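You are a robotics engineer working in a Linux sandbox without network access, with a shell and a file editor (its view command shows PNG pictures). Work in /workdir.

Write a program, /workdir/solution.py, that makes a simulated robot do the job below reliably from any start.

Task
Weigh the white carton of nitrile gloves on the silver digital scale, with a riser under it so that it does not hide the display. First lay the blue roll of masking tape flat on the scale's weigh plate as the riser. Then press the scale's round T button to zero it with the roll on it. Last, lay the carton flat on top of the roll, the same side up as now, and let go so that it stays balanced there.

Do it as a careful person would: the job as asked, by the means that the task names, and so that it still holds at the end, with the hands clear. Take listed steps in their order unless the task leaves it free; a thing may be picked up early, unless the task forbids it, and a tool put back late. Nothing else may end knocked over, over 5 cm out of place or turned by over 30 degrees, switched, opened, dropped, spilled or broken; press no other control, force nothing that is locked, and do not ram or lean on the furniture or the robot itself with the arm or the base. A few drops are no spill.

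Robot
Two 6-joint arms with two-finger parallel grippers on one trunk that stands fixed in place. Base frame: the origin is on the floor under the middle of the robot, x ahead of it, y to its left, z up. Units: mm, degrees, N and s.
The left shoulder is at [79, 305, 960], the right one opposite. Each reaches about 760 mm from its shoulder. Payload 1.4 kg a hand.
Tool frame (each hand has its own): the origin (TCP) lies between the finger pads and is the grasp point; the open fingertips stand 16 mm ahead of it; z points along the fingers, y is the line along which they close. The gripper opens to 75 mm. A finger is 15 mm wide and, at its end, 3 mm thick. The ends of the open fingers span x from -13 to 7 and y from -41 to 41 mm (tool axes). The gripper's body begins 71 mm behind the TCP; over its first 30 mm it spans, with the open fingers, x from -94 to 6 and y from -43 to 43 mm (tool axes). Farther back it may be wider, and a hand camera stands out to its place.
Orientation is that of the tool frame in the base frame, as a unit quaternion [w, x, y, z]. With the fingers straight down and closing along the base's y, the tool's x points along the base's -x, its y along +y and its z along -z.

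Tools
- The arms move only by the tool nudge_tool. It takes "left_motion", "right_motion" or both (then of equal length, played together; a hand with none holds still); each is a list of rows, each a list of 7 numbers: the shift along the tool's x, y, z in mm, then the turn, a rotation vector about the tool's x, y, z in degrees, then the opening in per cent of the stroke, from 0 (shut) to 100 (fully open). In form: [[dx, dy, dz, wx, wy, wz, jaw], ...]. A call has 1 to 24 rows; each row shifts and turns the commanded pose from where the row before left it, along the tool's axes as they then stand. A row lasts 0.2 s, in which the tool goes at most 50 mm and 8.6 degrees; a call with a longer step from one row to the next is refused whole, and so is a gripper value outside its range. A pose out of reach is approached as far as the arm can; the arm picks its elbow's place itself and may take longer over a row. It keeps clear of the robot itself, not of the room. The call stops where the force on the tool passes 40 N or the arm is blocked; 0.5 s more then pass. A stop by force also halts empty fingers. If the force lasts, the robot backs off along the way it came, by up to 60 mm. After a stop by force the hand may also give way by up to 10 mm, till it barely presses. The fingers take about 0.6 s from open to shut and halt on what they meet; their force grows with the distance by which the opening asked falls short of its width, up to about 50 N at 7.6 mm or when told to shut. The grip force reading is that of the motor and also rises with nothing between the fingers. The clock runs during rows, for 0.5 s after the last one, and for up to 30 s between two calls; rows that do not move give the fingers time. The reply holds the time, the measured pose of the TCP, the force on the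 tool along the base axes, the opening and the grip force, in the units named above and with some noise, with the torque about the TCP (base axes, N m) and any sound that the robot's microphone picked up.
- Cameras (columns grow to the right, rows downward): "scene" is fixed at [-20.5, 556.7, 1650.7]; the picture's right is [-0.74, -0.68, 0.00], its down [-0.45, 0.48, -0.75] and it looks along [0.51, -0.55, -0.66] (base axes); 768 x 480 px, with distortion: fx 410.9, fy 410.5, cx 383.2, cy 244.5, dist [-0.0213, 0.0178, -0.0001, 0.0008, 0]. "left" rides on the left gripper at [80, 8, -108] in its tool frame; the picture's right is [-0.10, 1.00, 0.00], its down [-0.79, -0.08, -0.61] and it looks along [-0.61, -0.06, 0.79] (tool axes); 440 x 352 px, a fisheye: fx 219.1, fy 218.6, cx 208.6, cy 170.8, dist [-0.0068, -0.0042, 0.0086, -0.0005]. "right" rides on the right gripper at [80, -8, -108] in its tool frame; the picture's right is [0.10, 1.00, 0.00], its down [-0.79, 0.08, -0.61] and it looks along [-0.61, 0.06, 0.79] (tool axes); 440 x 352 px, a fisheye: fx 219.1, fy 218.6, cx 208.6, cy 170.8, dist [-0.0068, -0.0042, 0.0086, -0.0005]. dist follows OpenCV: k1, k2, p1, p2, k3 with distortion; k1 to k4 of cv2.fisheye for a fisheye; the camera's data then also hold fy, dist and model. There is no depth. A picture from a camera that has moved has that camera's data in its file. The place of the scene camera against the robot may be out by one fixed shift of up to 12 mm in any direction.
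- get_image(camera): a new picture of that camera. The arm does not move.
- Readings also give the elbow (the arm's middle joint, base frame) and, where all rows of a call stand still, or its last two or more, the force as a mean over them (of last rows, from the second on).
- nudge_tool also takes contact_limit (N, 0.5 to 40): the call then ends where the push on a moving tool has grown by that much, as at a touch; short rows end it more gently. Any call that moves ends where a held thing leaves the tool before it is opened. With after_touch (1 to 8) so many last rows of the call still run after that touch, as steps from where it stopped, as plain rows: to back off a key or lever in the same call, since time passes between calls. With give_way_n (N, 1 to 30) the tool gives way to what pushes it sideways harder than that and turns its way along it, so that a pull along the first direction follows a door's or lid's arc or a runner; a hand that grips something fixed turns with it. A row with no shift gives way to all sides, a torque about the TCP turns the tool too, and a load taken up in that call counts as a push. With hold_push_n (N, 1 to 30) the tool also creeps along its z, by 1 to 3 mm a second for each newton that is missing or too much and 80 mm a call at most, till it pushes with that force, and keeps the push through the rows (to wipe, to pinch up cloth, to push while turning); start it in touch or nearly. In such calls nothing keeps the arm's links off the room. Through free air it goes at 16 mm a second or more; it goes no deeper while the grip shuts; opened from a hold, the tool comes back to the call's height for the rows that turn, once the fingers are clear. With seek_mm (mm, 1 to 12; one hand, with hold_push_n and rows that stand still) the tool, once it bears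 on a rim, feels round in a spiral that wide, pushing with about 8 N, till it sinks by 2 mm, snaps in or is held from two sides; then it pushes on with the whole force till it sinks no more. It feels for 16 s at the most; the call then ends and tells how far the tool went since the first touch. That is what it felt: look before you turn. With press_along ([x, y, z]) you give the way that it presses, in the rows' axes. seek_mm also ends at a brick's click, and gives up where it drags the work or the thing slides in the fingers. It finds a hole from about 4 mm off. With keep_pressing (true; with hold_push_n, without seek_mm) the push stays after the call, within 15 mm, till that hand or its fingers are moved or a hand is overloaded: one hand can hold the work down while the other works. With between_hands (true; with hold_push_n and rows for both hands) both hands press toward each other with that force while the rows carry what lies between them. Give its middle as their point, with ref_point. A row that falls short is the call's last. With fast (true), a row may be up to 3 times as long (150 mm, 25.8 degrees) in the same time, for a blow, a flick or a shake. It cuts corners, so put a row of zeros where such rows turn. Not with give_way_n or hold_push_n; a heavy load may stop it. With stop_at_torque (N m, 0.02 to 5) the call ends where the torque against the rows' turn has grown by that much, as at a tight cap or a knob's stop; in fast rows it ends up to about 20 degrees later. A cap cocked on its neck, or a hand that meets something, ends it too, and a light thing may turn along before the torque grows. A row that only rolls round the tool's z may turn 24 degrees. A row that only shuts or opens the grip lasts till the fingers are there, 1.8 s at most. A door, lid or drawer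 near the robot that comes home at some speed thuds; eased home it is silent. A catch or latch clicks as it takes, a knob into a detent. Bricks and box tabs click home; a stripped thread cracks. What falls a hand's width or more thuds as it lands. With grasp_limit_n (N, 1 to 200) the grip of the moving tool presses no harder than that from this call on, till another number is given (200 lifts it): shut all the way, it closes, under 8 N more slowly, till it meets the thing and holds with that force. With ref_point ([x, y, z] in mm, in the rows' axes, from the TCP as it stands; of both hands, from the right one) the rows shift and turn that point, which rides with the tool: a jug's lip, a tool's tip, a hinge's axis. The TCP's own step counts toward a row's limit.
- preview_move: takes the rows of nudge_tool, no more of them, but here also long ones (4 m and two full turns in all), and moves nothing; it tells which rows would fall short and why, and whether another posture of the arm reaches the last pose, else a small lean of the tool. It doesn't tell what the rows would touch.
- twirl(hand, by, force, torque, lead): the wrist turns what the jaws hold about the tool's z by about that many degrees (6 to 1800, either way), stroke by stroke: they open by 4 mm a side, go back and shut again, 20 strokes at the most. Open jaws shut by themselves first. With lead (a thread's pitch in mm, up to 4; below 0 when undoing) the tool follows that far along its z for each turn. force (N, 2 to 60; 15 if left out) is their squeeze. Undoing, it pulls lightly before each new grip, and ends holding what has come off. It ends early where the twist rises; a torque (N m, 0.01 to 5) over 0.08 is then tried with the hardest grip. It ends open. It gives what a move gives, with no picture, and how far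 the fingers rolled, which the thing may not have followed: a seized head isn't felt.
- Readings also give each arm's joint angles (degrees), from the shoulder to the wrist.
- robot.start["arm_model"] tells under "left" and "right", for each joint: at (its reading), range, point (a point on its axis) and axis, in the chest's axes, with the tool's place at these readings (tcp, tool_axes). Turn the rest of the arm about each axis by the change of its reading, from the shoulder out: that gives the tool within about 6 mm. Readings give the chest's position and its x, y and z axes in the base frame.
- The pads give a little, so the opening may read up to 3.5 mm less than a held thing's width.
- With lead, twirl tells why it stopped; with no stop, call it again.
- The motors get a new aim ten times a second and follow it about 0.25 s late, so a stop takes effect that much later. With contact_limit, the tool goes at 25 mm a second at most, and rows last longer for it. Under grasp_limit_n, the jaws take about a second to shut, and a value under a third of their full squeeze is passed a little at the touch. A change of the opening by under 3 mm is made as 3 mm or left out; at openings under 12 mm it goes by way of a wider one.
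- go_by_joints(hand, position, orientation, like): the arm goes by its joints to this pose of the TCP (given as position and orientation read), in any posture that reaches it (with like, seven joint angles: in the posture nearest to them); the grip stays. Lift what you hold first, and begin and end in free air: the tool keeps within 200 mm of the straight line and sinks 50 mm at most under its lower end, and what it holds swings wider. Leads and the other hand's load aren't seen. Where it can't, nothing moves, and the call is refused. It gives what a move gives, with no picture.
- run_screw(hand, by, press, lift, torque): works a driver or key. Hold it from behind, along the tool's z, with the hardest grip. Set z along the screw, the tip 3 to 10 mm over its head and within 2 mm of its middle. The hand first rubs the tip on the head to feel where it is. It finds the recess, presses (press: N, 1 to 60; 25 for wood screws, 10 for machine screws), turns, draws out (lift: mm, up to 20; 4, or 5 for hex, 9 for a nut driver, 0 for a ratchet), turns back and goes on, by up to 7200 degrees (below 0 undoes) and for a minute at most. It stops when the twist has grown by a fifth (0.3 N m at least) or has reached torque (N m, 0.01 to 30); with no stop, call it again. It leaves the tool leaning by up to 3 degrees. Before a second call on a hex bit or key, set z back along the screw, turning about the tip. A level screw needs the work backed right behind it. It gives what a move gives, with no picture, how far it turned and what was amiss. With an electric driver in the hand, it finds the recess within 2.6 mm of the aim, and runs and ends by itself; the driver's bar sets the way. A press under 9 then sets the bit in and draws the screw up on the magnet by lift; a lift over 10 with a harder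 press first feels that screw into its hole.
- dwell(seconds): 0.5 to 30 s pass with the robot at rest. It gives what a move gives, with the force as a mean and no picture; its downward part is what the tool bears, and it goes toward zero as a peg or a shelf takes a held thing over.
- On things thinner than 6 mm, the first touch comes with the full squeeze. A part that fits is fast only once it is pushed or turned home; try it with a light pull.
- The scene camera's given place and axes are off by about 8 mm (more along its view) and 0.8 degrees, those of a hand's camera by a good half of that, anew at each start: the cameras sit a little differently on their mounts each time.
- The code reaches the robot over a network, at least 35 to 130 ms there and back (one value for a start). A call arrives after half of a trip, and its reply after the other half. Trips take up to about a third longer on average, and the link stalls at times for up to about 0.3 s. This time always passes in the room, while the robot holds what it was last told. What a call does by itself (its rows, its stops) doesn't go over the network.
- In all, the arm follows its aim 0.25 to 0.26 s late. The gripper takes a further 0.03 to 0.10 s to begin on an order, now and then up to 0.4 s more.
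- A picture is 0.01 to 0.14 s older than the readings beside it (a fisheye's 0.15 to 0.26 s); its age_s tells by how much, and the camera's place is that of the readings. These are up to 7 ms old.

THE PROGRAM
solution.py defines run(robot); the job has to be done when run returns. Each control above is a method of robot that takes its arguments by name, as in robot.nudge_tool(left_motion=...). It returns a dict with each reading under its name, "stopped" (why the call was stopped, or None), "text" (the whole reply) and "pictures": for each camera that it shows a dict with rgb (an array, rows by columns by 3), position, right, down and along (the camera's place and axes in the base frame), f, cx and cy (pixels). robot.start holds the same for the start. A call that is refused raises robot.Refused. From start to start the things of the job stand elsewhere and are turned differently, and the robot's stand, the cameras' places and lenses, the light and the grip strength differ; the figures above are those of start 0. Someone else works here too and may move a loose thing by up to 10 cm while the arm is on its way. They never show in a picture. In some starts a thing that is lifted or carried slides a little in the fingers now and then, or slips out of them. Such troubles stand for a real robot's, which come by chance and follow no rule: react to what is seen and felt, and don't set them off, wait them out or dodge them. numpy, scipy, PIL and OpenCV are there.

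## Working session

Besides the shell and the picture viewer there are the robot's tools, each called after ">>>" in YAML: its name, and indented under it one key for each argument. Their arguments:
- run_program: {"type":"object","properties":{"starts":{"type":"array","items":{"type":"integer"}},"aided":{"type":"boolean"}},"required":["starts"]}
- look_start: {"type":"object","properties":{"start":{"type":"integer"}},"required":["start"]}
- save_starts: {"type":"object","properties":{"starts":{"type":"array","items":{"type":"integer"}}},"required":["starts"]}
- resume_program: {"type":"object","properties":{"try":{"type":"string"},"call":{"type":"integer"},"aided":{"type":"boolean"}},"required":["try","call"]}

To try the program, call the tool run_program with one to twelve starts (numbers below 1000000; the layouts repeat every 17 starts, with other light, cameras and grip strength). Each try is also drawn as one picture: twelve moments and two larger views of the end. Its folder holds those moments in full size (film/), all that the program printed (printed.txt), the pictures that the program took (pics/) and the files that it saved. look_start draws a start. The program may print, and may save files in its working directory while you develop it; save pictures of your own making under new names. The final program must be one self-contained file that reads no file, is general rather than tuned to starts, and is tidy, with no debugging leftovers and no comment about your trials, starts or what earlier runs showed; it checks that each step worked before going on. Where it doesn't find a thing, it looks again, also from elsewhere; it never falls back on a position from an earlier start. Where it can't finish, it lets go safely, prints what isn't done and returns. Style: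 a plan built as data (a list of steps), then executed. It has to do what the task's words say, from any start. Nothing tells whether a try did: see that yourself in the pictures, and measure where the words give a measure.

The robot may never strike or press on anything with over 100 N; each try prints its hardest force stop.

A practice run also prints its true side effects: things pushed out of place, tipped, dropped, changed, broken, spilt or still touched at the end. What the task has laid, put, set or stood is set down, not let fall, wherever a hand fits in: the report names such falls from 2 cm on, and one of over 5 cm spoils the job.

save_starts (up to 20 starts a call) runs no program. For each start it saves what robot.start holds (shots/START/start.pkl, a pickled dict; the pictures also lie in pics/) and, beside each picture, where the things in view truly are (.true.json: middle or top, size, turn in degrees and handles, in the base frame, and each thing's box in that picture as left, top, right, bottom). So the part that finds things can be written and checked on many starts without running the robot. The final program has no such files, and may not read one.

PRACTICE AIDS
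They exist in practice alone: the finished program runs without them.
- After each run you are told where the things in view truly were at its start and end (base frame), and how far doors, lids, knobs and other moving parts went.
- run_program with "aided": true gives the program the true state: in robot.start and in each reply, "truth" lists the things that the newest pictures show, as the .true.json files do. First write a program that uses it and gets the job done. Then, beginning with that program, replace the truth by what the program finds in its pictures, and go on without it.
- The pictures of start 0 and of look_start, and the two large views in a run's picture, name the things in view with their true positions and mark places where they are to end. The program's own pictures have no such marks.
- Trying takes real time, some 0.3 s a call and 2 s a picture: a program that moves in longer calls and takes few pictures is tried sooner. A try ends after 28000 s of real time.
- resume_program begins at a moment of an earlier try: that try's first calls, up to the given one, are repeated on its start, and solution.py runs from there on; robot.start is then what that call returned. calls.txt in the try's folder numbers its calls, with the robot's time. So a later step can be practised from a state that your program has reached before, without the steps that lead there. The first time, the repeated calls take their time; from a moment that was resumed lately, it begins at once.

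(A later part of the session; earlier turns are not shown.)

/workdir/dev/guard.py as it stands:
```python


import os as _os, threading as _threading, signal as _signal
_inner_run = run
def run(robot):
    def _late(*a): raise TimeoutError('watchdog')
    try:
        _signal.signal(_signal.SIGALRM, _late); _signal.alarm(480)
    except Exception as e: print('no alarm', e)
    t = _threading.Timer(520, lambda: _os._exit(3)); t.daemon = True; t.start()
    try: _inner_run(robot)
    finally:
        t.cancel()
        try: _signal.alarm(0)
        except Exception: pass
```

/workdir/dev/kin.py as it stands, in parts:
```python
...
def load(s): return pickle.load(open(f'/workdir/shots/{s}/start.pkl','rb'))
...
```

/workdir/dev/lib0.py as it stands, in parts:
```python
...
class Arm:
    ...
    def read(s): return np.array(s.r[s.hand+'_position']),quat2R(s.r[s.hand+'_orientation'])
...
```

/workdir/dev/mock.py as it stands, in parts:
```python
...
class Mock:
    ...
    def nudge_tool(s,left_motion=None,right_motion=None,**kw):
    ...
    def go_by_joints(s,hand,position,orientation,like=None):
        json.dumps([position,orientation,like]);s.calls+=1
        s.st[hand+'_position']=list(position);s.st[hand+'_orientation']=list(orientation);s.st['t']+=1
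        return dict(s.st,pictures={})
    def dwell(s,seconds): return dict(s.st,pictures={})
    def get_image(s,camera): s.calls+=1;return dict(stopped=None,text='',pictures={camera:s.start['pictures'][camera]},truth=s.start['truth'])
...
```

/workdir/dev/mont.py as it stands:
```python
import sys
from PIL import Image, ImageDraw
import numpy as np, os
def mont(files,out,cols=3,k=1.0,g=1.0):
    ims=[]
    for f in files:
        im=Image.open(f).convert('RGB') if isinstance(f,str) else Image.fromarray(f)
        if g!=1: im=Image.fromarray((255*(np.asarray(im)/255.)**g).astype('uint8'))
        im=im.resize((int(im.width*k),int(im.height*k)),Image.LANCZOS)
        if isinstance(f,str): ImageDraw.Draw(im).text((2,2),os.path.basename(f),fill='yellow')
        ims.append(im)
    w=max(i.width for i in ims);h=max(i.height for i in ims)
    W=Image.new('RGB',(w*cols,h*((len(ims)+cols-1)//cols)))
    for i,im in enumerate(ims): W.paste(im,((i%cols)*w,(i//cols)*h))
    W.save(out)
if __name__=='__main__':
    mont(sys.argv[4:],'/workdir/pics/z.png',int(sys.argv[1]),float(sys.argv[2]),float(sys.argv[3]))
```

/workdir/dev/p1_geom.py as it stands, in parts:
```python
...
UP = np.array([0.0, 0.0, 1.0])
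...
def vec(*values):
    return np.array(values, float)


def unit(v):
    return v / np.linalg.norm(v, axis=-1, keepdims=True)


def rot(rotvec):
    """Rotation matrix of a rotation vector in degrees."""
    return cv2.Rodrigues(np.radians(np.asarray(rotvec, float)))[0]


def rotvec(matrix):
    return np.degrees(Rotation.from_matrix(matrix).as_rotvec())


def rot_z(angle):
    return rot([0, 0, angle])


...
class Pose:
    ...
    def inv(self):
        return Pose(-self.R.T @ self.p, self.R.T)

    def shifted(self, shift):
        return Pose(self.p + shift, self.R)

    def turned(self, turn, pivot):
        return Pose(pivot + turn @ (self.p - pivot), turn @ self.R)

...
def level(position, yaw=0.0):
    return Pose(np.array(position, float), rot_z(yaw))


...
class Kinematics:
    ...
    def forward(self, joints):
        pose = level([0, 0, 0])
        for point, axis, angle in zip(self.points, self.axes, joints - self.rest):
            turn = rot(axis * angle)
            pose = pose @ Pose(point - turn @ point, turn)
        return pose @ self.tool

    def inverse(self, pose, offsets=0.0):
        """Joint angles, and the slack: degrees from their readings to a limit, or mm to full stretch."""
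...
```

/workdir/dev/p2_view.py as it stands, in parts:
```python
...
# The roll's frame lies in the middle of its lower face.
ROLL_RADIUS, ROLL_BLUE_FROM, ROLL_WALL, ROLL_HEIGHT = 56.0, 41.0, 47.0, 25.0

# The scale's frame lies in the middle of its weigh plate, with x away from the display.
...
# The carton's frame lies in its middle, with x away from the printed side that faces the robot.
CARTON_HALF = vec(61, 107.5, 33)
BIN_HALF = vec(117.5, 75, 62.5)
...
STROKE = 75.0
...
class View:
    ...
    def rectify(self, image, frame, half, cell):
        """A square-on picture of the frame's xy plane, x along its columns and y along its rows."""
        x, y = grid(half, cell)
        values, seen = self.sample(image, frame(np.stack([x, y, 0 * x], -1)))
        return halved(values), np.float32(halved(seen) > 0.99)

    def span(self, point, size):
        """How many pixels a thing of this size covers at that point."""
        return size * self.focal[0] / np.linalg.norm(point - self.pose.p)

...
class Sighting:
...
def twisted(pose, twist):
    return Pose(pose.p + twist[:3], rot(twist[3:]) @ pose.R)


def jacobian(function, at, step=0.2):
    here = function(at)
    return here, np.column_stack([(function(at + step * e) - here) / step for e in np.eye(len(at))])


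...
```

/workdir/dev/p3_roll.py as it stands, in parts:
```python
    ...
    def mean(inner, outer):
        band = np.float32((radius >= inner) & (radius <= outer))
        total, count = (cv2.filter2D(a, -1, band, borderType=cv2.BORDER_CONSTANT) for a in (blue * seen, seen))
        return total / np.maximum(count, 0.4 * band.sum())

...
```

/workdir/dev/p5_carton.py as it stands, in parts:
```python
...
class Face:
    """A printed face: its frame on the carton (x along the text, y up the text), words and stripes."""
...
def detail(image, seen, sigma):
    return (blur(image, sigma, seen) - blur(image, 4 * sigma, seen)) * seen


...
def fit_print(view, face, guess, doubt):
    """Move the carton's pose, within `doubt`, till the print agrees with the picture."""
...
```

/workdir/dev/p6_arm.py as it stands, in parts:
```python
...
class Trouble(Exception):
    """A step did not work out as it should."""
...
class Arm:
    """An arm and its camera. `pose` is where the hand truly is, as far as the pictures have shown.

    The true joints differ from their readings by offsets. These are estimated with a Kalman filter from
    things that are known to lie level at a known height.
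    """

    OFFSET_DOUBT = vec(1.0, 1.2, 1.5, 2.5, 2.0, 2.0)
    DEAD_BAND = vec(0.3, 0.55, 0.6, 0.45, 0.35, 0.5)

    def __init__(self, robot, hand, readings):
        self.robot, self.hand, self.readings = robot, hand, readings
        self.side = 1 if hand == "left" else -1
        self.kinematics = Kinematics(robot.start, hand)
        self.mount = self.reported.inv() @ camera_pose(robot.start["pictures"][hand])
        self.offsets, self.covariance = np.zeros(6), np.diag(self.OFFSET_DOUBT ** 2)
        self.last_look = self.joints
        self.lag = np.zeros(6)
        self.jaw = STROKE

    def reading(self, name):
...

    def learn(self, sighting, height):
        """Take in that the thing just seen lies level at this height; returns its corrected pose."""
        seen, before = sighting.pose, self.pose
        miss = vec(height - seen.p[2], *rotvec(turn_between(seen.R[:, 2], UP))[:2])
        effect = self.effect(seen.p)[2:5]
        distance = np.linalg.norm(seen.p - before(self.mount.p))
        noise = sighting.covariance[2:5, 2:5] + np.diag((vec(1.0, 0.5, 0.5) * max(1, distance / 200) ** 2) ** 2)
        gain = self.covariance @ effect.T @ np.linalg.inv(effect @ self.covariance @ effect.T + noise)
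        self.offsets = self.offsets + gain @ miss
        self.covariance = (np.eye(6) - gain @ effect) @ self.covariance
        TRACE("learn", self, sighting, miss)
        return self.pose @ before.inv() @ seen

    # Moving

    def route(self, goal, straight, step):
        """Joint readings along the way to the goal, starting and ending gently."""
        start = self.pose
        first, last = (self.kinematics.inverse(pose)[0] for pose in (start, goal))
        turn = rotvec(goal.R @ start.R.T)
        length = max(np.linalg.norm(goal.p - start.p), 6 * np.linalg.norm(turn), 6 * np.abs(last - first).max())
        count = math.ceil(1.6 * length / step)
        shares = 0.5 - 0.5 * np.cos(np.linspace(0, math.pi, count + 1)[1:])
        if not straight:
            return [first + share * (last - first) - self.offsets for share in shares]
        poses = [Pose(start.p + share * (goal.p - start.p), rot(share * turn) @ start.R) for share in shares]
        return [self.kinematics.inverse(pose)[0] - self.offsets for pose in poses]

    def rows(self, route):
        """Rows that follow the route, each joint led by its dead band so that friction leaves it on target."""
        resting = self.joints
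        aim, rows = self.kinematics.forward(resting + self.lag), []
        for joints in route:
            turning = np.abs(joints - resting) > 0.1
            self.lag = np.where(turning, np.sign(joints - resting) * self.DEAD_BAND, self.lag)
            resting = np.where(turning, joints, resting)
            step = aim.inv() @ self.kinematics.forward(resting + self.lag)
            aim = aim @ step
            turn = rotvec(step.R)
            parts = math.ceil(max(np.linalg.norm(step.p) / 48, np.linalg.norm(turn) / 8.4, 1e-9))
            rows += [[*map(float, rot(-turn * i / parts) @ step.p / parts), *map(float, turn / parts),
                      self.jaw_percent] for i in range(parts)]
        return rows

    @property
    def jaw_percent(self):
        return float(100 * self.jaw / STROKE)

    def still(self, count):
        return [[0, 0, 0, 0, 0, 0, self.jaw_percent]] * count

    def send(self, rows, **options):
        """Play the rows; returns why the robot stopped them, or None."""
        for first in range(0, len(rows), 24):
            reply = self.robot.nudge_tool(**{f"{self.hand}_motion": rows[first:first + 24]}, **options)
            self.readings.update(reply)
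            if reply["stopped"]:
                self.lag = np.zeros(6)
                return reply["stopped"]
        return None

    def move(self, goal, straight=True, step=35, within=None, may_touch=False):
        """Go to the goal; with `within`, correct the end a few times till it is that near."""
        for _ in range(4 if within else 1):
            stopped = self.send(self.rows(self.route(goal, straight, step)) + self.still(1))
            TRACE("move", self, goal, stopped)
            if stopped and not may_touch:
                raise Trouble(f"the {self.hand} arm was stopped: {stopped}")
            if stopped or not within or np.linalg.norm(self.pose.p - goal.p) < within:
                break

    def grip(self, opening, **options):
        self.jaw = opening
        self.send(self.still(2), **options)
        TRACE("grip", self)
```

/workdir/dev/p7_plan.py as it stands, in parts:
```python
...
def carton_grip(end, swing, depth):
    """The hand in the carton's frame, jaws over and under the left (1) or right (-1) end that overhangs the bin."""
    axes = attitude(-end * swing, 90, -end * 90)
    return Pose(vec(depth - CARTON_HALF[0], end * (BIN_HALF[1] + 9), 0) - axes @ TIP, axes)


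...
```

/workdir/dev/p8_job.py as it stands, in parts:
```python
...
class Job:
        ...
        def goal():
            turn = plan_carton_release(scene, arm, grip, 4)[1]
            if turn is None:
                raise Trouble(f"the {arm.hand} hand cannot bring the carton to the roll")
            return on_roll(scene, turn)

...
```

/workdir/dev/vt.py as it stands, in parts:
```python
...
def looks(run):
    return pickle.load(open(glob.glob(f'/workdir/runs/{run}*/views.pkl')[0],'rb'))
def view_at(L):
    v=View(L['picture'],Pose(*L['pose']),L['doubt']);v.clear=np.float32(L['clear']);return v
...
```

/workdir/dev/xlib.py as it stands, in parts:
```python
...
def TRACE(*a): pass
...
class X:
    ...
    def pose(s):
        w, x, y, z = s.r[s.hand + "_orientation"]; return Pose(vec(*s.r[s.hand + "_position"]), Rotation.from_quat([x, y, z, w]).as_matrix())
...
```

View /workdir/pics/z.png

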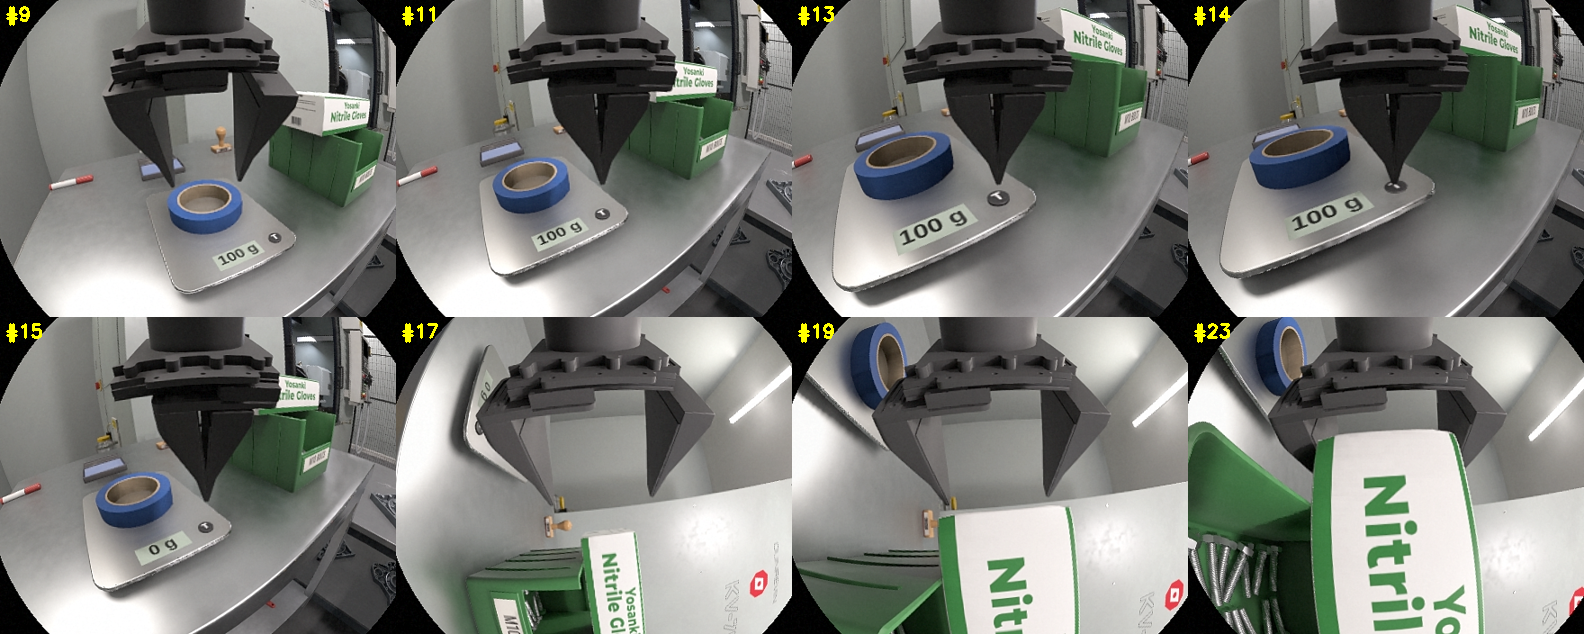

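```bash
cd /workdir/dev; cat > y4.py <<'EOF'
from vt import *
Ls=looks('010_start1');ims=[]
C=level([595.5,-171,1098],0.8)
for i in (17,18,19,21,23):
    v=view_at(Ls[i])
    f=fit_print(v,SIDE,C,vec(40,40,10,2,2,8));g=fit_print(v,SIDE,C,vec(40,40,10,2,2,.1))
    print(i,'cam',C.inv()(v.pose.p).round(),'free',f.pose.p.round(1),rotvec(f.pose.R).round(1),round(f.quality,3),np.sqrt(np.diag(f.covariance)).round(2),'| fixed',g.pose.p.round(1),rotvec(g.pose.R).round(1),round(g.quality,3))
    if i in(17,19,23):
      for s in (f,g):
        im=v.rectify(v.red,s.pose@SIDE.frame,(115,40),.33)[0][::-1]
        ink=Face(SIDE.frame,(115,40),SIDE.words,SIDE.stripes).ink(.33)[::-1]
        o=np.dstack([im]*3).clip(0,255).astype('uint8');e=cv2.Canny(np.uint8(ink>.5)*255,50,100)>0;o[e]=(255,0,0)
        cv2.rectangle(o,(int(7.5/.33),int(7/.33)),(int(222.5/.33),int(73/.33)),(0,0,255))
        ims.append(o)
mont(ims,'/workdir/pics/z.png',2)
EOF
timeout 100 python3 y4.py
```

```text
17 cam [-297.  126.   -8.] free [ 596.3 -174.5 1105.3] [-0.8  0.4  0.8] 0.987 [1.12 1.   1.5  0.24 1.4  0.62] | fixed [ 596.3 -174.5 1105.2] [-0.8  0.5  0.8] 0.987
18 cam [-251.  101.   -1.] free [ 595.3 -170.  1098.5] [-0.   0.3  1.8] 0.984 [0.84 0.77 1.51 0.24 1.44 0.59] | fixed [ 595.4 -171.2 1098.4] [-0.   0.5  0.8] 0.985
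19 cam [-160.  100.   -8.] free [ 592.3 -170.5 1097.3] [-0.1  0.9  3.8] 0.972 [0.8  0.6  1.56 0.49 1.31 0.49] | fixed [ 589.1 -173.7 1097.3] [0.2 0.5 0.8] 0.982
21 cam [-147.   73.   -7.] free [ 589.3 -171.  1099.9] [ 0.  -0.2  2.3] 0.973 [0.59 0.56 1.35 0.42 1.2  0.52] | fixed [ 588.  -172.5 1099.5] [ 0.3 -0.1  0.8] 0.978
23 cam [-143.   56.   -4.] free [ 592.3 -168.6 1097.2] [-0.2  0.2  4.3] 0.949 [0.55 0.55 1.29 0.41 1.23 0.53] | fixed [ 589.5 -172.2 1096.7] [0.  0.4 0.8] 0.976
```

View /workdir/pics/z.png

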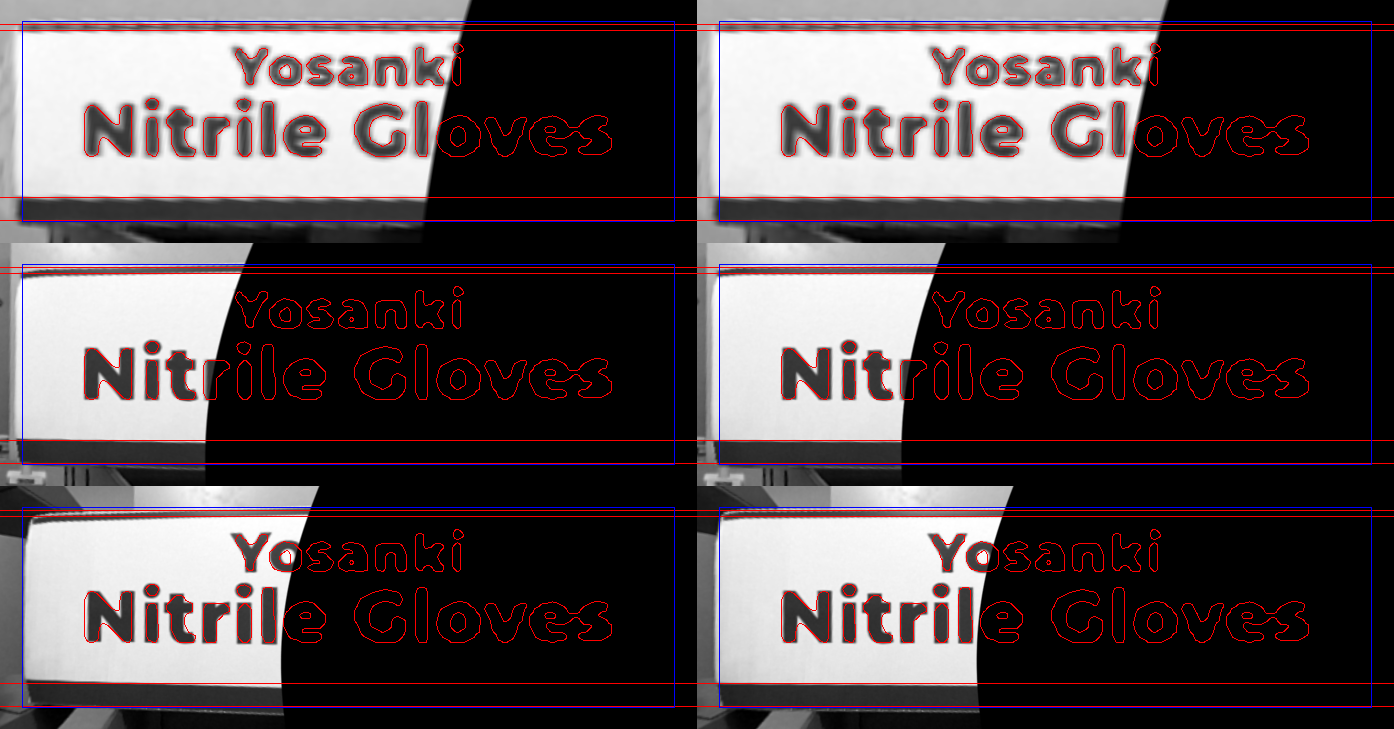

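```bash
cd /workdir/dev; cat > y5.py <<'EOF'
from vt import *
Ls=looks('010_start1')
C=level([595.5,-171,1098],0.8)
def fit2(view, face, guess, doubt, sig, its, step, gain):
    twist, prior = np.zeros(6), np.diag(1 / np.square(doubt))
    pixel = 1 / view.span(guess(face.frame.p), 1)
    for sigma in np.geomspace(sig, max(1.2, 0.7 * pixel), 3):
        cell = min(sigma, 3.0)
        ink = face.ink(cell)
        for _ in range(its):
            seen = view.rectify(view.red, twisted(guess, twist) @ face.frame, face.half, cell)[1]
            seen = cv2.erode(seen, np.ones((3, 3)), iterations=gain)
            wanted = unit(detail(-ink, seen, sigma / cell).ravel() + 1e-9)
            def mismatch(t):
                image = view.rectify(view.red, twisted(guess, t) @ face.frame, face.half, cell)[0]
                return unit(detail(image, seen, sigma / cell).ravel() + 1e-9) - wanted
            miss, slope = jacobian(mismatch, twist, step)
            weighted = slope.T * 300 / sigma
            information = weighted @ slope + prior
            twist = twist - np.linalg.solve(information, weighted @ miss + prior @ twist)
    quality = (1 - miss @ miss / 2) * min(1.0, seen.mean() / 0.22)
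    return Sighting(twisted(guess, twist), np.linalg.inv(information), float(quality))
for args in [(4,4,.2,0),(4,12,.2,0),(4,4,.2,1),(4,4,.2,2),(4,4,.1,2),(3,4,.2,2),(4,4,.4,2)]:
    print(args);t=time.time()
    for C0 in (C,C.turned(rot_z(8),C([-61,70,0])).shifted(vec(3,0,2))):
      print('   ',[(round(f.pose.yaw,1),round(f.quality,3)) for i in (17,18,19,20,21,22,23) for f in [fit2(view_at(Ls[i]),SIDE,C0,vec(40,40,10,2,2,8),*args)]],round(time.time()-t,1))
EOF
timeout 200 python3 y5.py
```

```text
(4, 4, 0.2, 0)
    [(0.8, 0.987), (1.8, 0.984), (3.8, 0.972), (3.0, 0.98), (2.3, 0.973), (4.2, 0.96), (4.3, 0.949)] 1.5
    [(8.6, 0.815), (2.5, 0.978), (10.8, 0.906), (9.7, 0.929), (13.0, 0.865), (16.4, 0.795), (10.5, 0.868)] 3.1
(4, 12, 0.2, 0)
    [(0.8, 0.987), (1.8, 0.984), (4.3, 0.969), (4.3, 0.973), (2.5, 0.971), (5.2, 0.949), (4.8, 0.943)] 4.7
    [(0.9, 0.987), (1.9, 0.983), (10.1, 0.914), (7.0, 0.946), (10.0, 0.91), (12.7, 0.869), (6.4, 0.924)] 8.2
(4, 4, 0.2, 1)
    [(0.9, 0.987), (1.8, 0.984), (3.8, 0.973), (3.4, 0.979), (3.0, 0.965), (4.2, 0.962), (5.3, 0.942)] 1.2
    [(19.5, 0.578), (2.6, 0.977), (13.4, 0.87), (9.8, 0.935), (17.5, 0.696), (13.9, 0.851), (12.4, 0.843)] 2.3
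(4, 4, 0.2, 2)
    [(0.9, 0.987), (1.8, 0.984), (3.5, 0.977), (3.2, 0.979), (3.2, 0.969), (5.4, 0.955), (4.3, 0.957)] 1.1
    [(13.1, 0.746), (2.6, 0.978), (12.8, 0.895), (9.3, 0.938), (12.5, 0.89), (14.2, 0.868), (9.0, 0.904)] 2.3
(4, 4, 0.1, 2)
    [(1.0, 0.987), (1.5, 0.985), (2.8, 0.978), (2.4, 0.981), (2.3, 0.974), (4.4, 0.959), (2.5, 0.968)] 1.2
    [(8.8, 0.797), (1.7, 0.984), (8.8, 0.94), (6.6, 0.953), (18.9, 0.673), (15.8, 0.814), (6.9, 0.922)] 2.4
(3, 4, 0.2, 2)
    [(0.9, 0.987), (1.8, 0.984), (4.9, 0.969), (4.3, 0.974), (4.1, 0.96), (3.8, 0.969), (4.8, 0.952)] 1.3
    [(23.2, 0.53), (3.5, 0.965), (14.2, 0.868), (10.1, 0.932), (22.3, 0.622), (18.2, 0.768), (13.0, 0.846)] 2.5
(4, 4, 0.4, 2)
    [(0.9, 0.987), (2.1, 0.983), (4.3, 0.973), (3.7, 0.977), (3.7, 0.967), (4.5, 0.965), (5.5, 0.946)] 1.1
    [(18.1, 0.653), (6.4, 0.932), (12.8, 0.891), (10.6, 0.929), (13.0, 0.881), (14.7, 0.859), (11.7, 0.871)] 2.4
```

```bash
cd /workdir/dev; cat > y5.py <<'EOF'
from vt import *
Ls=looks('010_start1')
C=level([595.5,-171,1098],0.8)
def jac(function, at, step):
    return function(at), np.column_stack([(function(at + step * e) - function(at - step * e)) / (2 * step) for e in np.eye(len(at))])
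def fit2(view, face, guess, doubt, sig, its, step, gain):
    twist, prior = np.zeros(6), np.diag(1 / np.square(doubt))
    pixel = 1 / view.span(guess(face.frame.p), 1)
    for sigma in np.geomspace(sig, max(1.2, 0.7 * pixel), 3):
        cell = min(sigma, 3.0)
        ink = face.ink(cell)
        for _ in range(its):
            seen = view.rectify(view.red, twisted(guess, twist) @ face.frame, face.half, cell)[1]
            seen = cv2.erode(seen, np.ones((3, 3)), iterations=gain)
            wanted = unit(detail(-ink, seen, sigma / cell).ravel() + 1e-9)
            def mismatch(t):
                image = view.rectify(view.red, twisted(guess, t) @ face.frame, face.half, cell)[0]
                return unit(detail(image, seen, sigma / cell).ravel() + 1e-9) - wanted
            miss, slope = jac(mismatch, twist, step)
            weighted = slope.T * 300 / sigma
            information = weighted @ slope + prior
            twist = twist - np.linalg.solve(information, weighted @ miss + prior @ twist)
    quality = (1 - miss @ miss / 2) * min(1.0, seen.mean() / 0.22)
    return Sighting(twisted(guess, twist), np.linalg.inv(information), float(quality))
for args in [(4,4,.2,0),(4,4,.1,0),(4,4,.05,0),(4,8,.1,0),(4,4,.1,1)]:
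    print(args);t=time.time()
    for C0 in (C,C.turned(rot_z(8),C([-61,70,0])).shifted(vec(3,0,2))):
      print('   ',[(round(f.pose.yaw,1),round(f.quality,3)) for i in (17,18,19,20,21,22,23) for f in [fit2(view_at(Ls[i]),SIDE,C0,vec(40,40,10,2,2,8),*args)]],round(time.time()-t,1))
EOF
timeout 200 python3 y5.py
```

```text
(4, 4, 0.2, 0)
    [(1.0, 0.987), (1.0, 0.985), (0.5, 0.982), (1.1, 0.982), (0.1, 0.979), (0.2, 0.978), (-0.8, 0.979)] 2.4
    [(1.1, 0.987), (1.2, 0.985), (0.8, 0.982), (1.5, 0.982), (0.3, 0.979), (0.5, 0.978), (-0.5, 0.979)] 4.4
(4, 4, 0.1, 0)
    [(1.0, 0.987), (1.0, 0.985), (0.6, 0.982), (1.2, 0.982), (0.1, 0.979), (0.2, 0.978), (-0.9, 0.979)] 2.5
    [(1.1, 0.987), (1.2, 0.985), (0.7, 0.982), (1.6, 0.982), (0.3, 0.979), (0.5, 0.978), (-0.5, 0.979)] 4.7
(4, 4, 0.05, 0)
    [(1.0, 0.987), (1.0, 0.985), (0.2, 0.982), (1.0, 0.983), (-0.0, 0.979), (0.3, 0.978), (-0.9, 0.979)] 2.3
    [(1.1, 0.987), (1.1, 0.985), (0.7, 0.982), (1.5, 0.982), (0.2, 0.979), (0.4, 0.978), (-0.6, 0.979)] 4.5
(4, 8, 0.1, 0)
    [(1.0, 0.987), (1.0, 0.985), (0.5, 0.982), (1.2, 0.983), (0.0, 0.979), (0.2, 0.978), (-0.8, 0.979)] 4.3
    [(1.1, 0.987), (1.2, 0.985), (0.8, 0.982), (1.7, 0.982), (0.3, 0.979), (0.4, 0.978), (-0.6, 0.979)] 9.5
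(4, 4, 0.1, 1)
    [(1.0, 0.987), (1.0, 0.985), (0.5, 0.982), (0.9, 0.982), (0.1, 0.978), (0.2, 0.978), (-0.8, 0.979)] 3.8
    [(8.6, 0.778), (1.1, 0.985), (3.0, 0.959), (1.4, 0.982), (0.3, 0.978), (0.3, 0.978), (-0.6, 0.979)] 6.1
```

```bash
cd /workdir/dev; python3 - <<'EOF'
s=open('p2_view.py').read()
s=s.replace('''    here = function(at)
    return here, np.column_stack([(function(at + step * e) - here) / step for e in np.eye(len(at))])''','''    """The function's value and its slopes."""
    slopes = [(function(at + e) - function(at - e)) / (2 * step) for e in step * np.eye(len(at))]
    return function(at), np.column_stack(slopes)''')
s=s.replace('ROLL_RADIUS, ROLL_BLUE_FROM, ROLL_WALL, ROLL_HEIGHT = 56.0, 41.0, 47.0, 25.0','ROLL_RADIUS, ROLL_BLUE_FROM, ROLL_WALL, ROLL_HEIGHT = 56.0, 41.0, 47.0, 25.0\nROLL_WEIGHT = 1.0')
s=s.replace('CARTON_HALF = vec(61, 107.5, 33)','CARTON_HALF, CARTON_WEIGHT = vec(61, 107.5, 33), 4.2')
open('p2_view.py','w').write(s)

s=open('p6_arm.py').read()
a=s.index('    # Moving')
s=s[:a]+'''    # Moving

    def give(self, joints):
        """Degrees by which each joint gives way to each newton of the load."""
        lever = jacobian(lambda q: self.kinematics.forward(q)(self.load_at)[2:], joints)[1][0]
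        return np.degrees(np.degrees(lever) / 1000 / self.STIFFNESS)

    def route(self, goal, straight, step, least=1):
        """Shares of the way to the goal with the joint readings there, starting and ending gently."""
        start = self.pose
        first, last = (self.kinematics.inverse(pose)[0] for pose in (start, goal))
        turn = rotvec(goal.R @ start.R.T)
        length = max(np.linalg.norm(goal.p - start.p), 6 * np.linalg.norm(turn), 4 * np.abs(last - first).max())
        count = max(least, math.ceil(1.6 * length / step))
        for share in 0.5 - 0.5 * np.cos(np.linspace(0, math.pi, count + 1)[1:]):
            pose = Pose(start.p + share * (goal.p - start.p), rot(share * turn) @ start.R)
            joints = self.kinematics.inverse(pose)[0] if straight else first + share * (last - first)
            yield share, joints - self.offsets

    def aims(self, route, weight):
        """Commands that keep the joints on the route against friction and a load that changes to `weight`."""
        resting, before, aims = self.joints, self.weight, []
        for share, joints in route:
            turning = np.abs(joints - resting) > 0.1
            self.lag = np.where(turning, np.sign(joints - resting) * self.DEAD_BAND, self.lag)
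            resting = np.where(turning, joints, resting)
            self.weight = before + share * (weight - before)
            aims.append(np.clip(resting + self.lead(resting), *(self.kinematics.range + [0.5, -0.5]).T))
        return aims

    def lead(self, joints):
        return self.bias + self.lag + (self.weight * self.give(joints) if self.weight else 0)

    def unexplained(self):
        """How much farther the joints trail their command than expected."""
        return self.kinematics.inverse(self.aim)[0] - self.joints - self.lead(self.joints)

    def take_in(self, reply):
        """Note the readings; returns why the robot stopped the call, or None."""
        self.readings.update(reply)
        self.heard += reply.get("heard") or ""
        if reply["stopped"] or any("out of reach" in key for key in reply):
            self.aim, self.lag = self.reported, np.zeros(6)
        return reply["stopped"]

    def play(self, aims):
        """Pass through these commands, one row each."""
        jaw, rows = float(100 * self.jaw / STROKE), []
        while aims or rows:
            while aims and len(rows) < 18:
                aim, aims = self.kinematics.forward(aims[0]), aims[1:]
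                step, self.aim = self.aim.inv() @ aim, aim
                turn = rotvec(step.R)
                parts = math.ceil(max(np.linalg.norm(step.p) / 48, np.linalg.norm(turn) / 8.4, 1e-9))
                rows += [[*map(float, rot(-turn * i / parts) @ step.p / parts), *map(float, turn / parts), jaw]
                         for i in range(parts)]
            stopped = self.take_in(self.robot.nudge_tool(**{f"{self.hand}_motion": rows[:24]}))
            if stopped:
                return stopped
            rows = rows[24:]
        return None

    def convey(self, aims):
        """Pass through these commands by the joints: rows count as blocked while a heavy load bends the wrist."""
        for joints in aims:
            aim = self.kinematics.forward(joints)
            x, y, z, w = map(float, Rotation.from_matrix(aim.R).as_quat())
            reply = self.robot.go_by_joints(hand=self.hand, position=aim.p.tolist(), orientation=[w, x, y, z],
                                            like=np.insert(joints, 2, 0).tolist())
            self.aim = aim
            if self.take_in(reply):
                return reply["stopped"]
        return self.take_in(self.robot.dwell(seconds=0.8))

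    def move(self, goal, straight=True, step=35, within=None, touching=False, weight=None):
        """Go to the goal, there bearing `weight`; with `within`, correct the end till it is that near."""
        for _ in range(4 if within else 1):
            weight = self.weight if weight is None else weight
            least = 1 if weight > self.HEAVY else 1 + round(3 * abs(weight - self.weight))
            aims = self.aims(self.route(goal, straight, step, least), weight)
            stopped = self.convey(aims) if weight > self.HEAVY else self.play(aims + aims[-1:])
            TRACE("move", self, goal, stopped)
            if stopped and not touching:
                raise Trouble(f"the {self.hand} arm was stopped ({stopped})")
            if touching:
                break
            if weight > self.HEAVY:
                give = self.give(self.joints)
                weight += 0.6 * np.clip(self.unexplained() @ give / (give @ give), -1, 1)
            elif np.abs(self.unexplained()).max() < 1.5:
                self.bias = self.bias + 0.2 * self.unexplained()
            if not within or np.linalg.norm(self.pose.p - goal.p) < within:
                break

    def relax(self):
        """Let the command come to where the hand is, so that it neither pushes nor pulls."""
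        self.weight, self.lag = 0.0, np.zeros(6)
        self.play([self.joints + self.bias] * 2)
        TRACE("move", self, self.pose, "relax")

    def grip(self, opening):
        self.jaw = opening
        self.play([self.kinematics.inverse(self.aim)[0]] * 3)
        TRACE("grip", self)
'''
s=s.replace('''    DEAD_BAND = vec(0.3, 0.55, 0.6, 0.45, 0.35, 0.5)
''','''    DEAD_BAND = vec(0.19, 0.57, 0.37, 0.35, 0.26, 0.27)
    STIFFNESS = vec(80, 80, 80, 10, 10, 10)  # N m per radian
    HEAVY = 2.0
''')
s=s.replace('''        self.lag = np.zeros(6)
        self.jaw = STROKE
''','''        self.aim, self.lag, self.bias = self.reported, np.zeros(6), np.zeros(6)
        self.weight, self.load_at = 0.0, np.zeros(3)
        self.jaw, self.heard = STROKE, ""
''')
s=s.replace('''    def learn(self, sighting, height):
        """Take in that the thing just seen lies level at this height; returns its corrected pose."""''','''    def learn(self, view, sighting, height):
        """Take in that the thing just seen lies level at this height; returns its corrected pose."""''')
s=s.replace('''        TRACE("learn", self, sighting, miss)
''','''        view.pose = self.pose @ self.mount
        TRACE("learn", self, sighting, miss)
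''')
s=s.replace('''    The true joints differ from their readings by offsets. These are estimated with a Kalman filter from
    things that are known to lie level at a known height.
''','''    The true joints differ from their readings by offsets. These are estimated with a Kalman filter from
    things that are known to lie level at a known height. The joints are soft, so the command (`aim`) leads
    them by their friction (`lag`), by what they give under the load, and by a learnt `bias`.
''')
open('p6_arm.py','w').write(s)
EOF
cat > x7.py <<'EOF'

def run(robot):
    x = X(robot); P0 = x.pose(); x.com = carton_grip(1, 25, 75).inv().p
    def show(tag, aim):
        Q = x.pose(); T = {t["name"]: t for t in robot.get_image(camera="right")["truth"]}
        print(tag, "z", (Q.p - P0.p).round(1).tolist(), rotvec(Q.R @ P0.R.T).round(1).tolist(), "gap %.1f deg" % (np.linalg.norm(rotvec(aim.R @ Q.R.T))), "t", x.r["t"], "B" if x.r["stopped"] else "", T.get("box of nitrile gloves", {}).get("middle"))
    def joints(P, W, tag):
        q = x.K.inverse(P)[0]; q = q + x.give(q) * W; aim = x.K.forward(q); o = Rotation.from_matrix(aim.R).as_quat()
        try: x.r = robot.go_by_joints(hand="left", position=list(map(float, aim.p)), orientation=[float(o[3]), *map(float, o[:3])], like=np.insert(q, 2, 0).tolist())
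        except robot.Refused as e: print("refused", e)
        x.aim = aim; show(tag, aim)
    for i in range(3): joints(P0.shifted(45 * UP), 4.2, "same")
    joints(P0.shifted(vec(0, 50, 45)), 4.2, "side50")
    joints(P0.shifted(vec(0, 250, 45)), 4.2, "side200")
    joints(P0.shifted(vec(0, 250, 45)), 4.2, "same")
    joints(P0.shifted(vec(0, 0, 55)), 4.2, "back")
    joints(P0.shifted(vec(0, 0, 55)), 4.2, "same")
    x.r = robot.dwell(seconds=0.8); show("dwell", x.aim)
    print({t["name"]: t for t in robot.get_image(camera="right")["truth"]}.get("box of nitrile gloves"))
EOF
cat p1_geom.py p2_view.py p6_arm.py p7_plan.py xlib.py x7.py guard.py > ../solution.py; timeout 60 python3 mock.py 1 | tail -3 | cut -c1-200
```

```text
dwell z [-10.8, -0.1, 60.5] [0.3, 2.3, -0.0] gap 0.0 deg t 8.0  None
{'name': 'box of nitrile gloves', 'centre': [590.0, -170.0, 1098.0], 'size': [215.0, 122.0, 66.0], 'yaw': -90.0, 'tilt': 0, 'foot_top_z': [1065.0, 1131.0], 'box': [424, 186, 532, 294]}
MOCK done 1 18 calls 0.0s
```

>>> resume_program:
  try: "010_start1"
  call: 81
  aided: true

```text
start 1: the program ran to its end; ended at 112 s after 19 calls; force stops 0; side effects: glove box is still touched; picture: runs/018_start1/film.png
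truly, at the start (base frame, mm): masking tape middle [487.0, 403.0, 952.0], turned -7.0 degrees; digital scale pan top [588.0, 123.0, 958.0], turned -90.0 degrees; digital scale tare button middle [484.0, 68.0, 959.0], slid to -0.0 (shut 0.0, open 2.0); box of nitrile gloves middle [590.0, -170.0, 1098.0], turned -90.0 degrees; bolt middle [502.0, -203.0, 953.0], turned 75.0 degrees; bolt middle [516.0, -203.0, 958.0], turned 82.0 degrees; bolt middle [529.0, -203.0, 953.0], turned 95.0 degrees; bolt middle [537.0, -199.0, 961.0], turned 78.0 degrees; bolt middle [562.0, -202.0, 953.0], turned 66.0 degrees; bolt middle [497.0, -138.0, 953.0], turned -109.0 degrees; bolt middle [572.0, -205.0, 958.0], turned 86.0 degrees; bolt middle [516.0, -141.0, 960.0], turned -96.0 degrees; bolt middle [528.0, -137.0, 953.0], turned -94.0 degrees; bolt middle [538.0, -138.0, 960.0], turned -97.0 degrees; raw timing cover middle [228.0, -684.0, 735.0], turned -93.0 degrees; bolt middle [560.0, -137.0, 953.0], turned -70.0 degrees
truly, at the end (base frame, mm): masking tape middle [589.0, 122.0, 970.0], turned -39.0 degrees; digital scale pan top [588.0, 123.0, 958.0], turned -90.0 degrees; digital scale tare button middle [484.0, 68.0, 959.0], slid to -0.0 (shut 0.0, open 2.0); box of nitrile gloves middle [583.0, -175.0, 1158.0], turned -91.0 degrees; parts bin middle [590.0, -170.0, 1002.0], turned -90.0 degrees; bolt middle [599.0, -139.0, 959.0], turned -111.0 degrees; bolt middle [538.0, -139.0, 960.0], turned -97.0 degrees; bolt middle [575.0, -136.0, 956.0], turned -89.0 degrees; bolt middle [588.0, -137.0, 953.0], turned -104.0 degrees; bolt middle [560.0, -137.0, 953.0], turned -70.0 degrees; bolt middle [622.0, -137.0, 953.0], turned -86.0 degrees; bolt middle [515.0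, -141.0, 959.0], turned -96.0 degrees; bolt middle [528.0, -137.0, 953.0], turned -95.0 degrees; bolt middle [647.0, -138.0, 953.0], turned -110.0 degrees; bolt middle [497.0, -138.0, 953.0], turned -109.0 degrees; bolt middle [678.0, -137.0, 953.0], turned -94.0 degrees
truly, parts that move: digital scale tare button slides from 0 (shut) to 2 (open) mm: -0 at the start, -0 to -0 on the way, -0 at the end
same z [4.9, -1.6, 21.1] [1.0, 1.5, 0.1] gap 14.4 deg t 103.7  None
same z [5.0, -1.6, 22.1] [1.0, 1.4, 0.0] gap 14.3 deg t 104.5  None
same z [5.0, -1.6, 22.4] [1.0, 1.4, 0.0] gap 14.3 deg t 105.3  None
side50 z [3.1, 49.5, 44.0] [0.1, -0.0, 0.5] gap 12.2 deg t 106.2  None
side200 z [6.5, 256.4, 39.3] [0.9, 0.9, 1.8] gap 10.2 deg t 107.3  None
same z [4.3, 252.3, 39.2] [0.8, 0.7, 0.7] gap 9.8 deg t 108.1  None
back z [-10.7, -9.1, 61.1] [-0.5, -0.8, -1.9] gap 11.8 deg t 109.2  None
same z [-4.1, 0.5, 61.4] [-0.7, -0.7, -0.1] gap 11.7 deg t 110.0  None
dwell z [-4.1, 0.6, 61.4] [-0.7, -0.7, -0.1] gap 11.7 deg t 111.4  None
{'name': 'box of nitrile gloves', 'centre': [583.0, -175.0, 1158.0], 'size': [215.0, 122.0, 66.0], 'yaw': -91.0, 'tilt': 1, 'foot_top_z': [1123.0, 1192.0]}
```

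```bash
cd /workdir/dev; wc -l p*.py; cat build.sh; cat p0_head.py p1_geom.py
```

```text
    4 p0_head.py
  142 p1_geom.py
  205 p2_view.py
   36 p3_roll.py
   89 p4_scale.py
  119 p5_carton.py
  220 p6_arm.py
  246 p7_plan.py
  416 p8_job.py
 1477 total
#!/bin/bash
# dev build (default) or final build
cd /workdir/dev
if [ "$1" = final ]; then cat p[0-8]_*.py | grep -v 'TRACE(' > ../solution.py; else cat p[0-8]_*.py trace.py guard.py > ../solution.py; fi
python3 -m py_compile ../solution.py && wc -l ../solution.py
"""Weigh the glove carton: roll of tape onto the scale, press T, carton onto the roll.

Units are mm, degrees and N. Poses are in the robot's base frame unless named otherwise.
"""
import math
from dataclasses import dataclass
from itertools import product
from typing import Callable

import cv2
import numpy as np
from scipy import ndimage
from scipy.spatial.transform import Rotation

UP = np.array([0.0, 0.0, 1.0])


# ---------------------------------------------------------------- geometry

def vec(*values):
    return np.array(values, float)


def unit(v):
    return v / np.linalg.norm(v, axis=-1, keepdims=True)


def rot(rotvec):
    """Rotation matrix of a rotation vector in degrees."""
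    return cv2.Rodrigues(np.radians(np.asarray(rotvec, float)))[0]


def rotvec(matrix):
    return np.degrees(Rotation.from_matrix(matrix).as_rotvec())


def rot_z(angle):
    return rot([0, 0, angle])


def heading(v):
    return math.degrees(math.atan2(v[1], v[0]))


def wrap(angle, period=360):
    return (angle + period / 2) % period - period / 2


def angle_about(axis, a, b):
    """Turn about the axis that takes direction a towards direction b."""
    a, b = a - axis * (a @ axis), b - axis * (b @ axis)
    return math.degrees(math.atan2(axis @ np.cross(a, b), a @ b))


def turn_between(a, b):
    """Smallest rotation that takes unit vector a to unit vector b."""
    axis = np.cross(a, b)
    sine = np.linalg.norm(axis)
    return rot(axis / max(sine, 1e-9) * math.degrees(math.atan2(sine, a @ b)))


def flat_distance(a, b):
    return math.hypot(a[0] - b[0], a[1] - b[1])


@dataclass
class Pose:
    p: np.ndarray
    R: np.ndarray

    def __matmul__(self, other):
        return Pose(self.p + self.R @ other.p, self.R @ other.R)

    def __call__(self, points):
        return np.asarray(points, float) @ self.R.T + self.p

    def inv(self):
        return Pose(-self.R.T @ self.p, self.R.T)

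    def shifted(self, shift):
        return Pose(self.p + shift, self.R)

    def turned(self, turn, pivot):
        return Pose(pivot + turn @ (self.p - pivot), turn @ self.R)

    @property
    def yaw(self):
        return heading(self.R[:, 0])


def level(position, yaw=0.0):
    return Pose(np.array(position, float), rot_z(yaw))


def attitude(azimuth, tilt, roll=0.0):
    """Tool axes with the fingers tilted from straight down towards the azimuth."""
    return rot_z(azimuth) @ rot([0, -tilt, 0]) @ np.diag([-1.0, 1.0, -1.0]) @ rot_z(roll)


class Kinematics:
    """One arm: a turning base, three joints that pitch in one plane, wrist yaw and wrist roll."""

    JOINTS = [0, 1, 3, 4, 5, 6]

    def __init__(self, start, hand):
        model = start["arm_model"][hand]
        chest = Pose(vec(*start["chest position"]), np.array(start["chest axes"], float).T)
        self.rest = vec(*model["at"])[self.JOINTS]
        self.range = np.array(model["range"], float)[self.JOINTS]
        self.points = chest(model["point"])[self.JOINTS]
        self.axes = unit(np.array(model["axis"], float)[self.JOINTS] @ chest.R.T)
        self.tool = chest @ Pose(vec(*model["tcp"]), rot(rotvec(np.array(model["tool_axes"], float).T)))
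        self.base = self.points[0]
        wrist = self.points[5] + self.axes[5] * ((self.points[4] - self.points[5]) @ self.axes[5])
        self.wrist = self.tool.inv()(wrist)
        self.ahead = np.cross(self.axes[1], UP)
        # In the arm's plane a point is the complex number reach + i * height.
        chain = [complex((p - self.base) @ self.ahead, p[2]) for p in (*self.points[1:4], wrist)]
        self.shoulder, self.links = chain[0], np.diff(chain)

    def forward(self, joints):
        pose = level([0, 0, 0])
        for point, axis, angle in zip(self.points, self.axes, joints - self.rest):
            turn = rot(axis * angle)
            pose = pose @ Pose(point - turn @ point, turn)
        return pose @ self.tool

    def inverse(self, pose, offsets=0.0):
        """Joint angles, and the slack: degrees from their readings to a limit, or mm to full stretch."""
        wrist = pose(self.wrist)
        ahead = unit((wrist - self.base) * [1, 1, 0])
        last = complex(pose.R[:, 2] @ ahead, pose.R[2, 2])
        upper, fore, short = np.abs(self.links)
        span = complex((wrist - self.base) @ ahead, wrist[2]) - short * last / max(abs(last), 1e-9) - self.shoulder
        lift = math.acos(np.clip((upper ** 2 + abs(span) ** 2 - fore ** 2) / (2 * upper * abs(span)), -1, 1))
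        first = upper * np.exp(1j * (np.angle(span) + lift))
        pitch = -np.angle(np.array([first, span - first, last]) / self.links, deg=True)
        change = [angle_about(self.axes[0], self.ahead, ahead), *wrap(np.diff(pitch, prepend=0))]
        left = (rot(self.axes[0] * change[0]) @ rot(self.axes[1] * pitch[2])).T @ pose.R @ self.tool.R.T
        change.append(angle_about(self.axes[4], self.axes[5], left @ self.axes[5]))
        left = rot(self.axes[4] * change[4]).T @ left
        change.append(angle_about(self.axes[5], self.axes[4], left @ self.axes[4]))
        joints = self.rest + change
        joints[5] = wrap(joints[5])
        room = np.minimum(joints - offsets - self.range[:, 0], self.range[:, 1] - joints + offsets)
        return joints, min(room.min(), upper + fore - abs(span))
```

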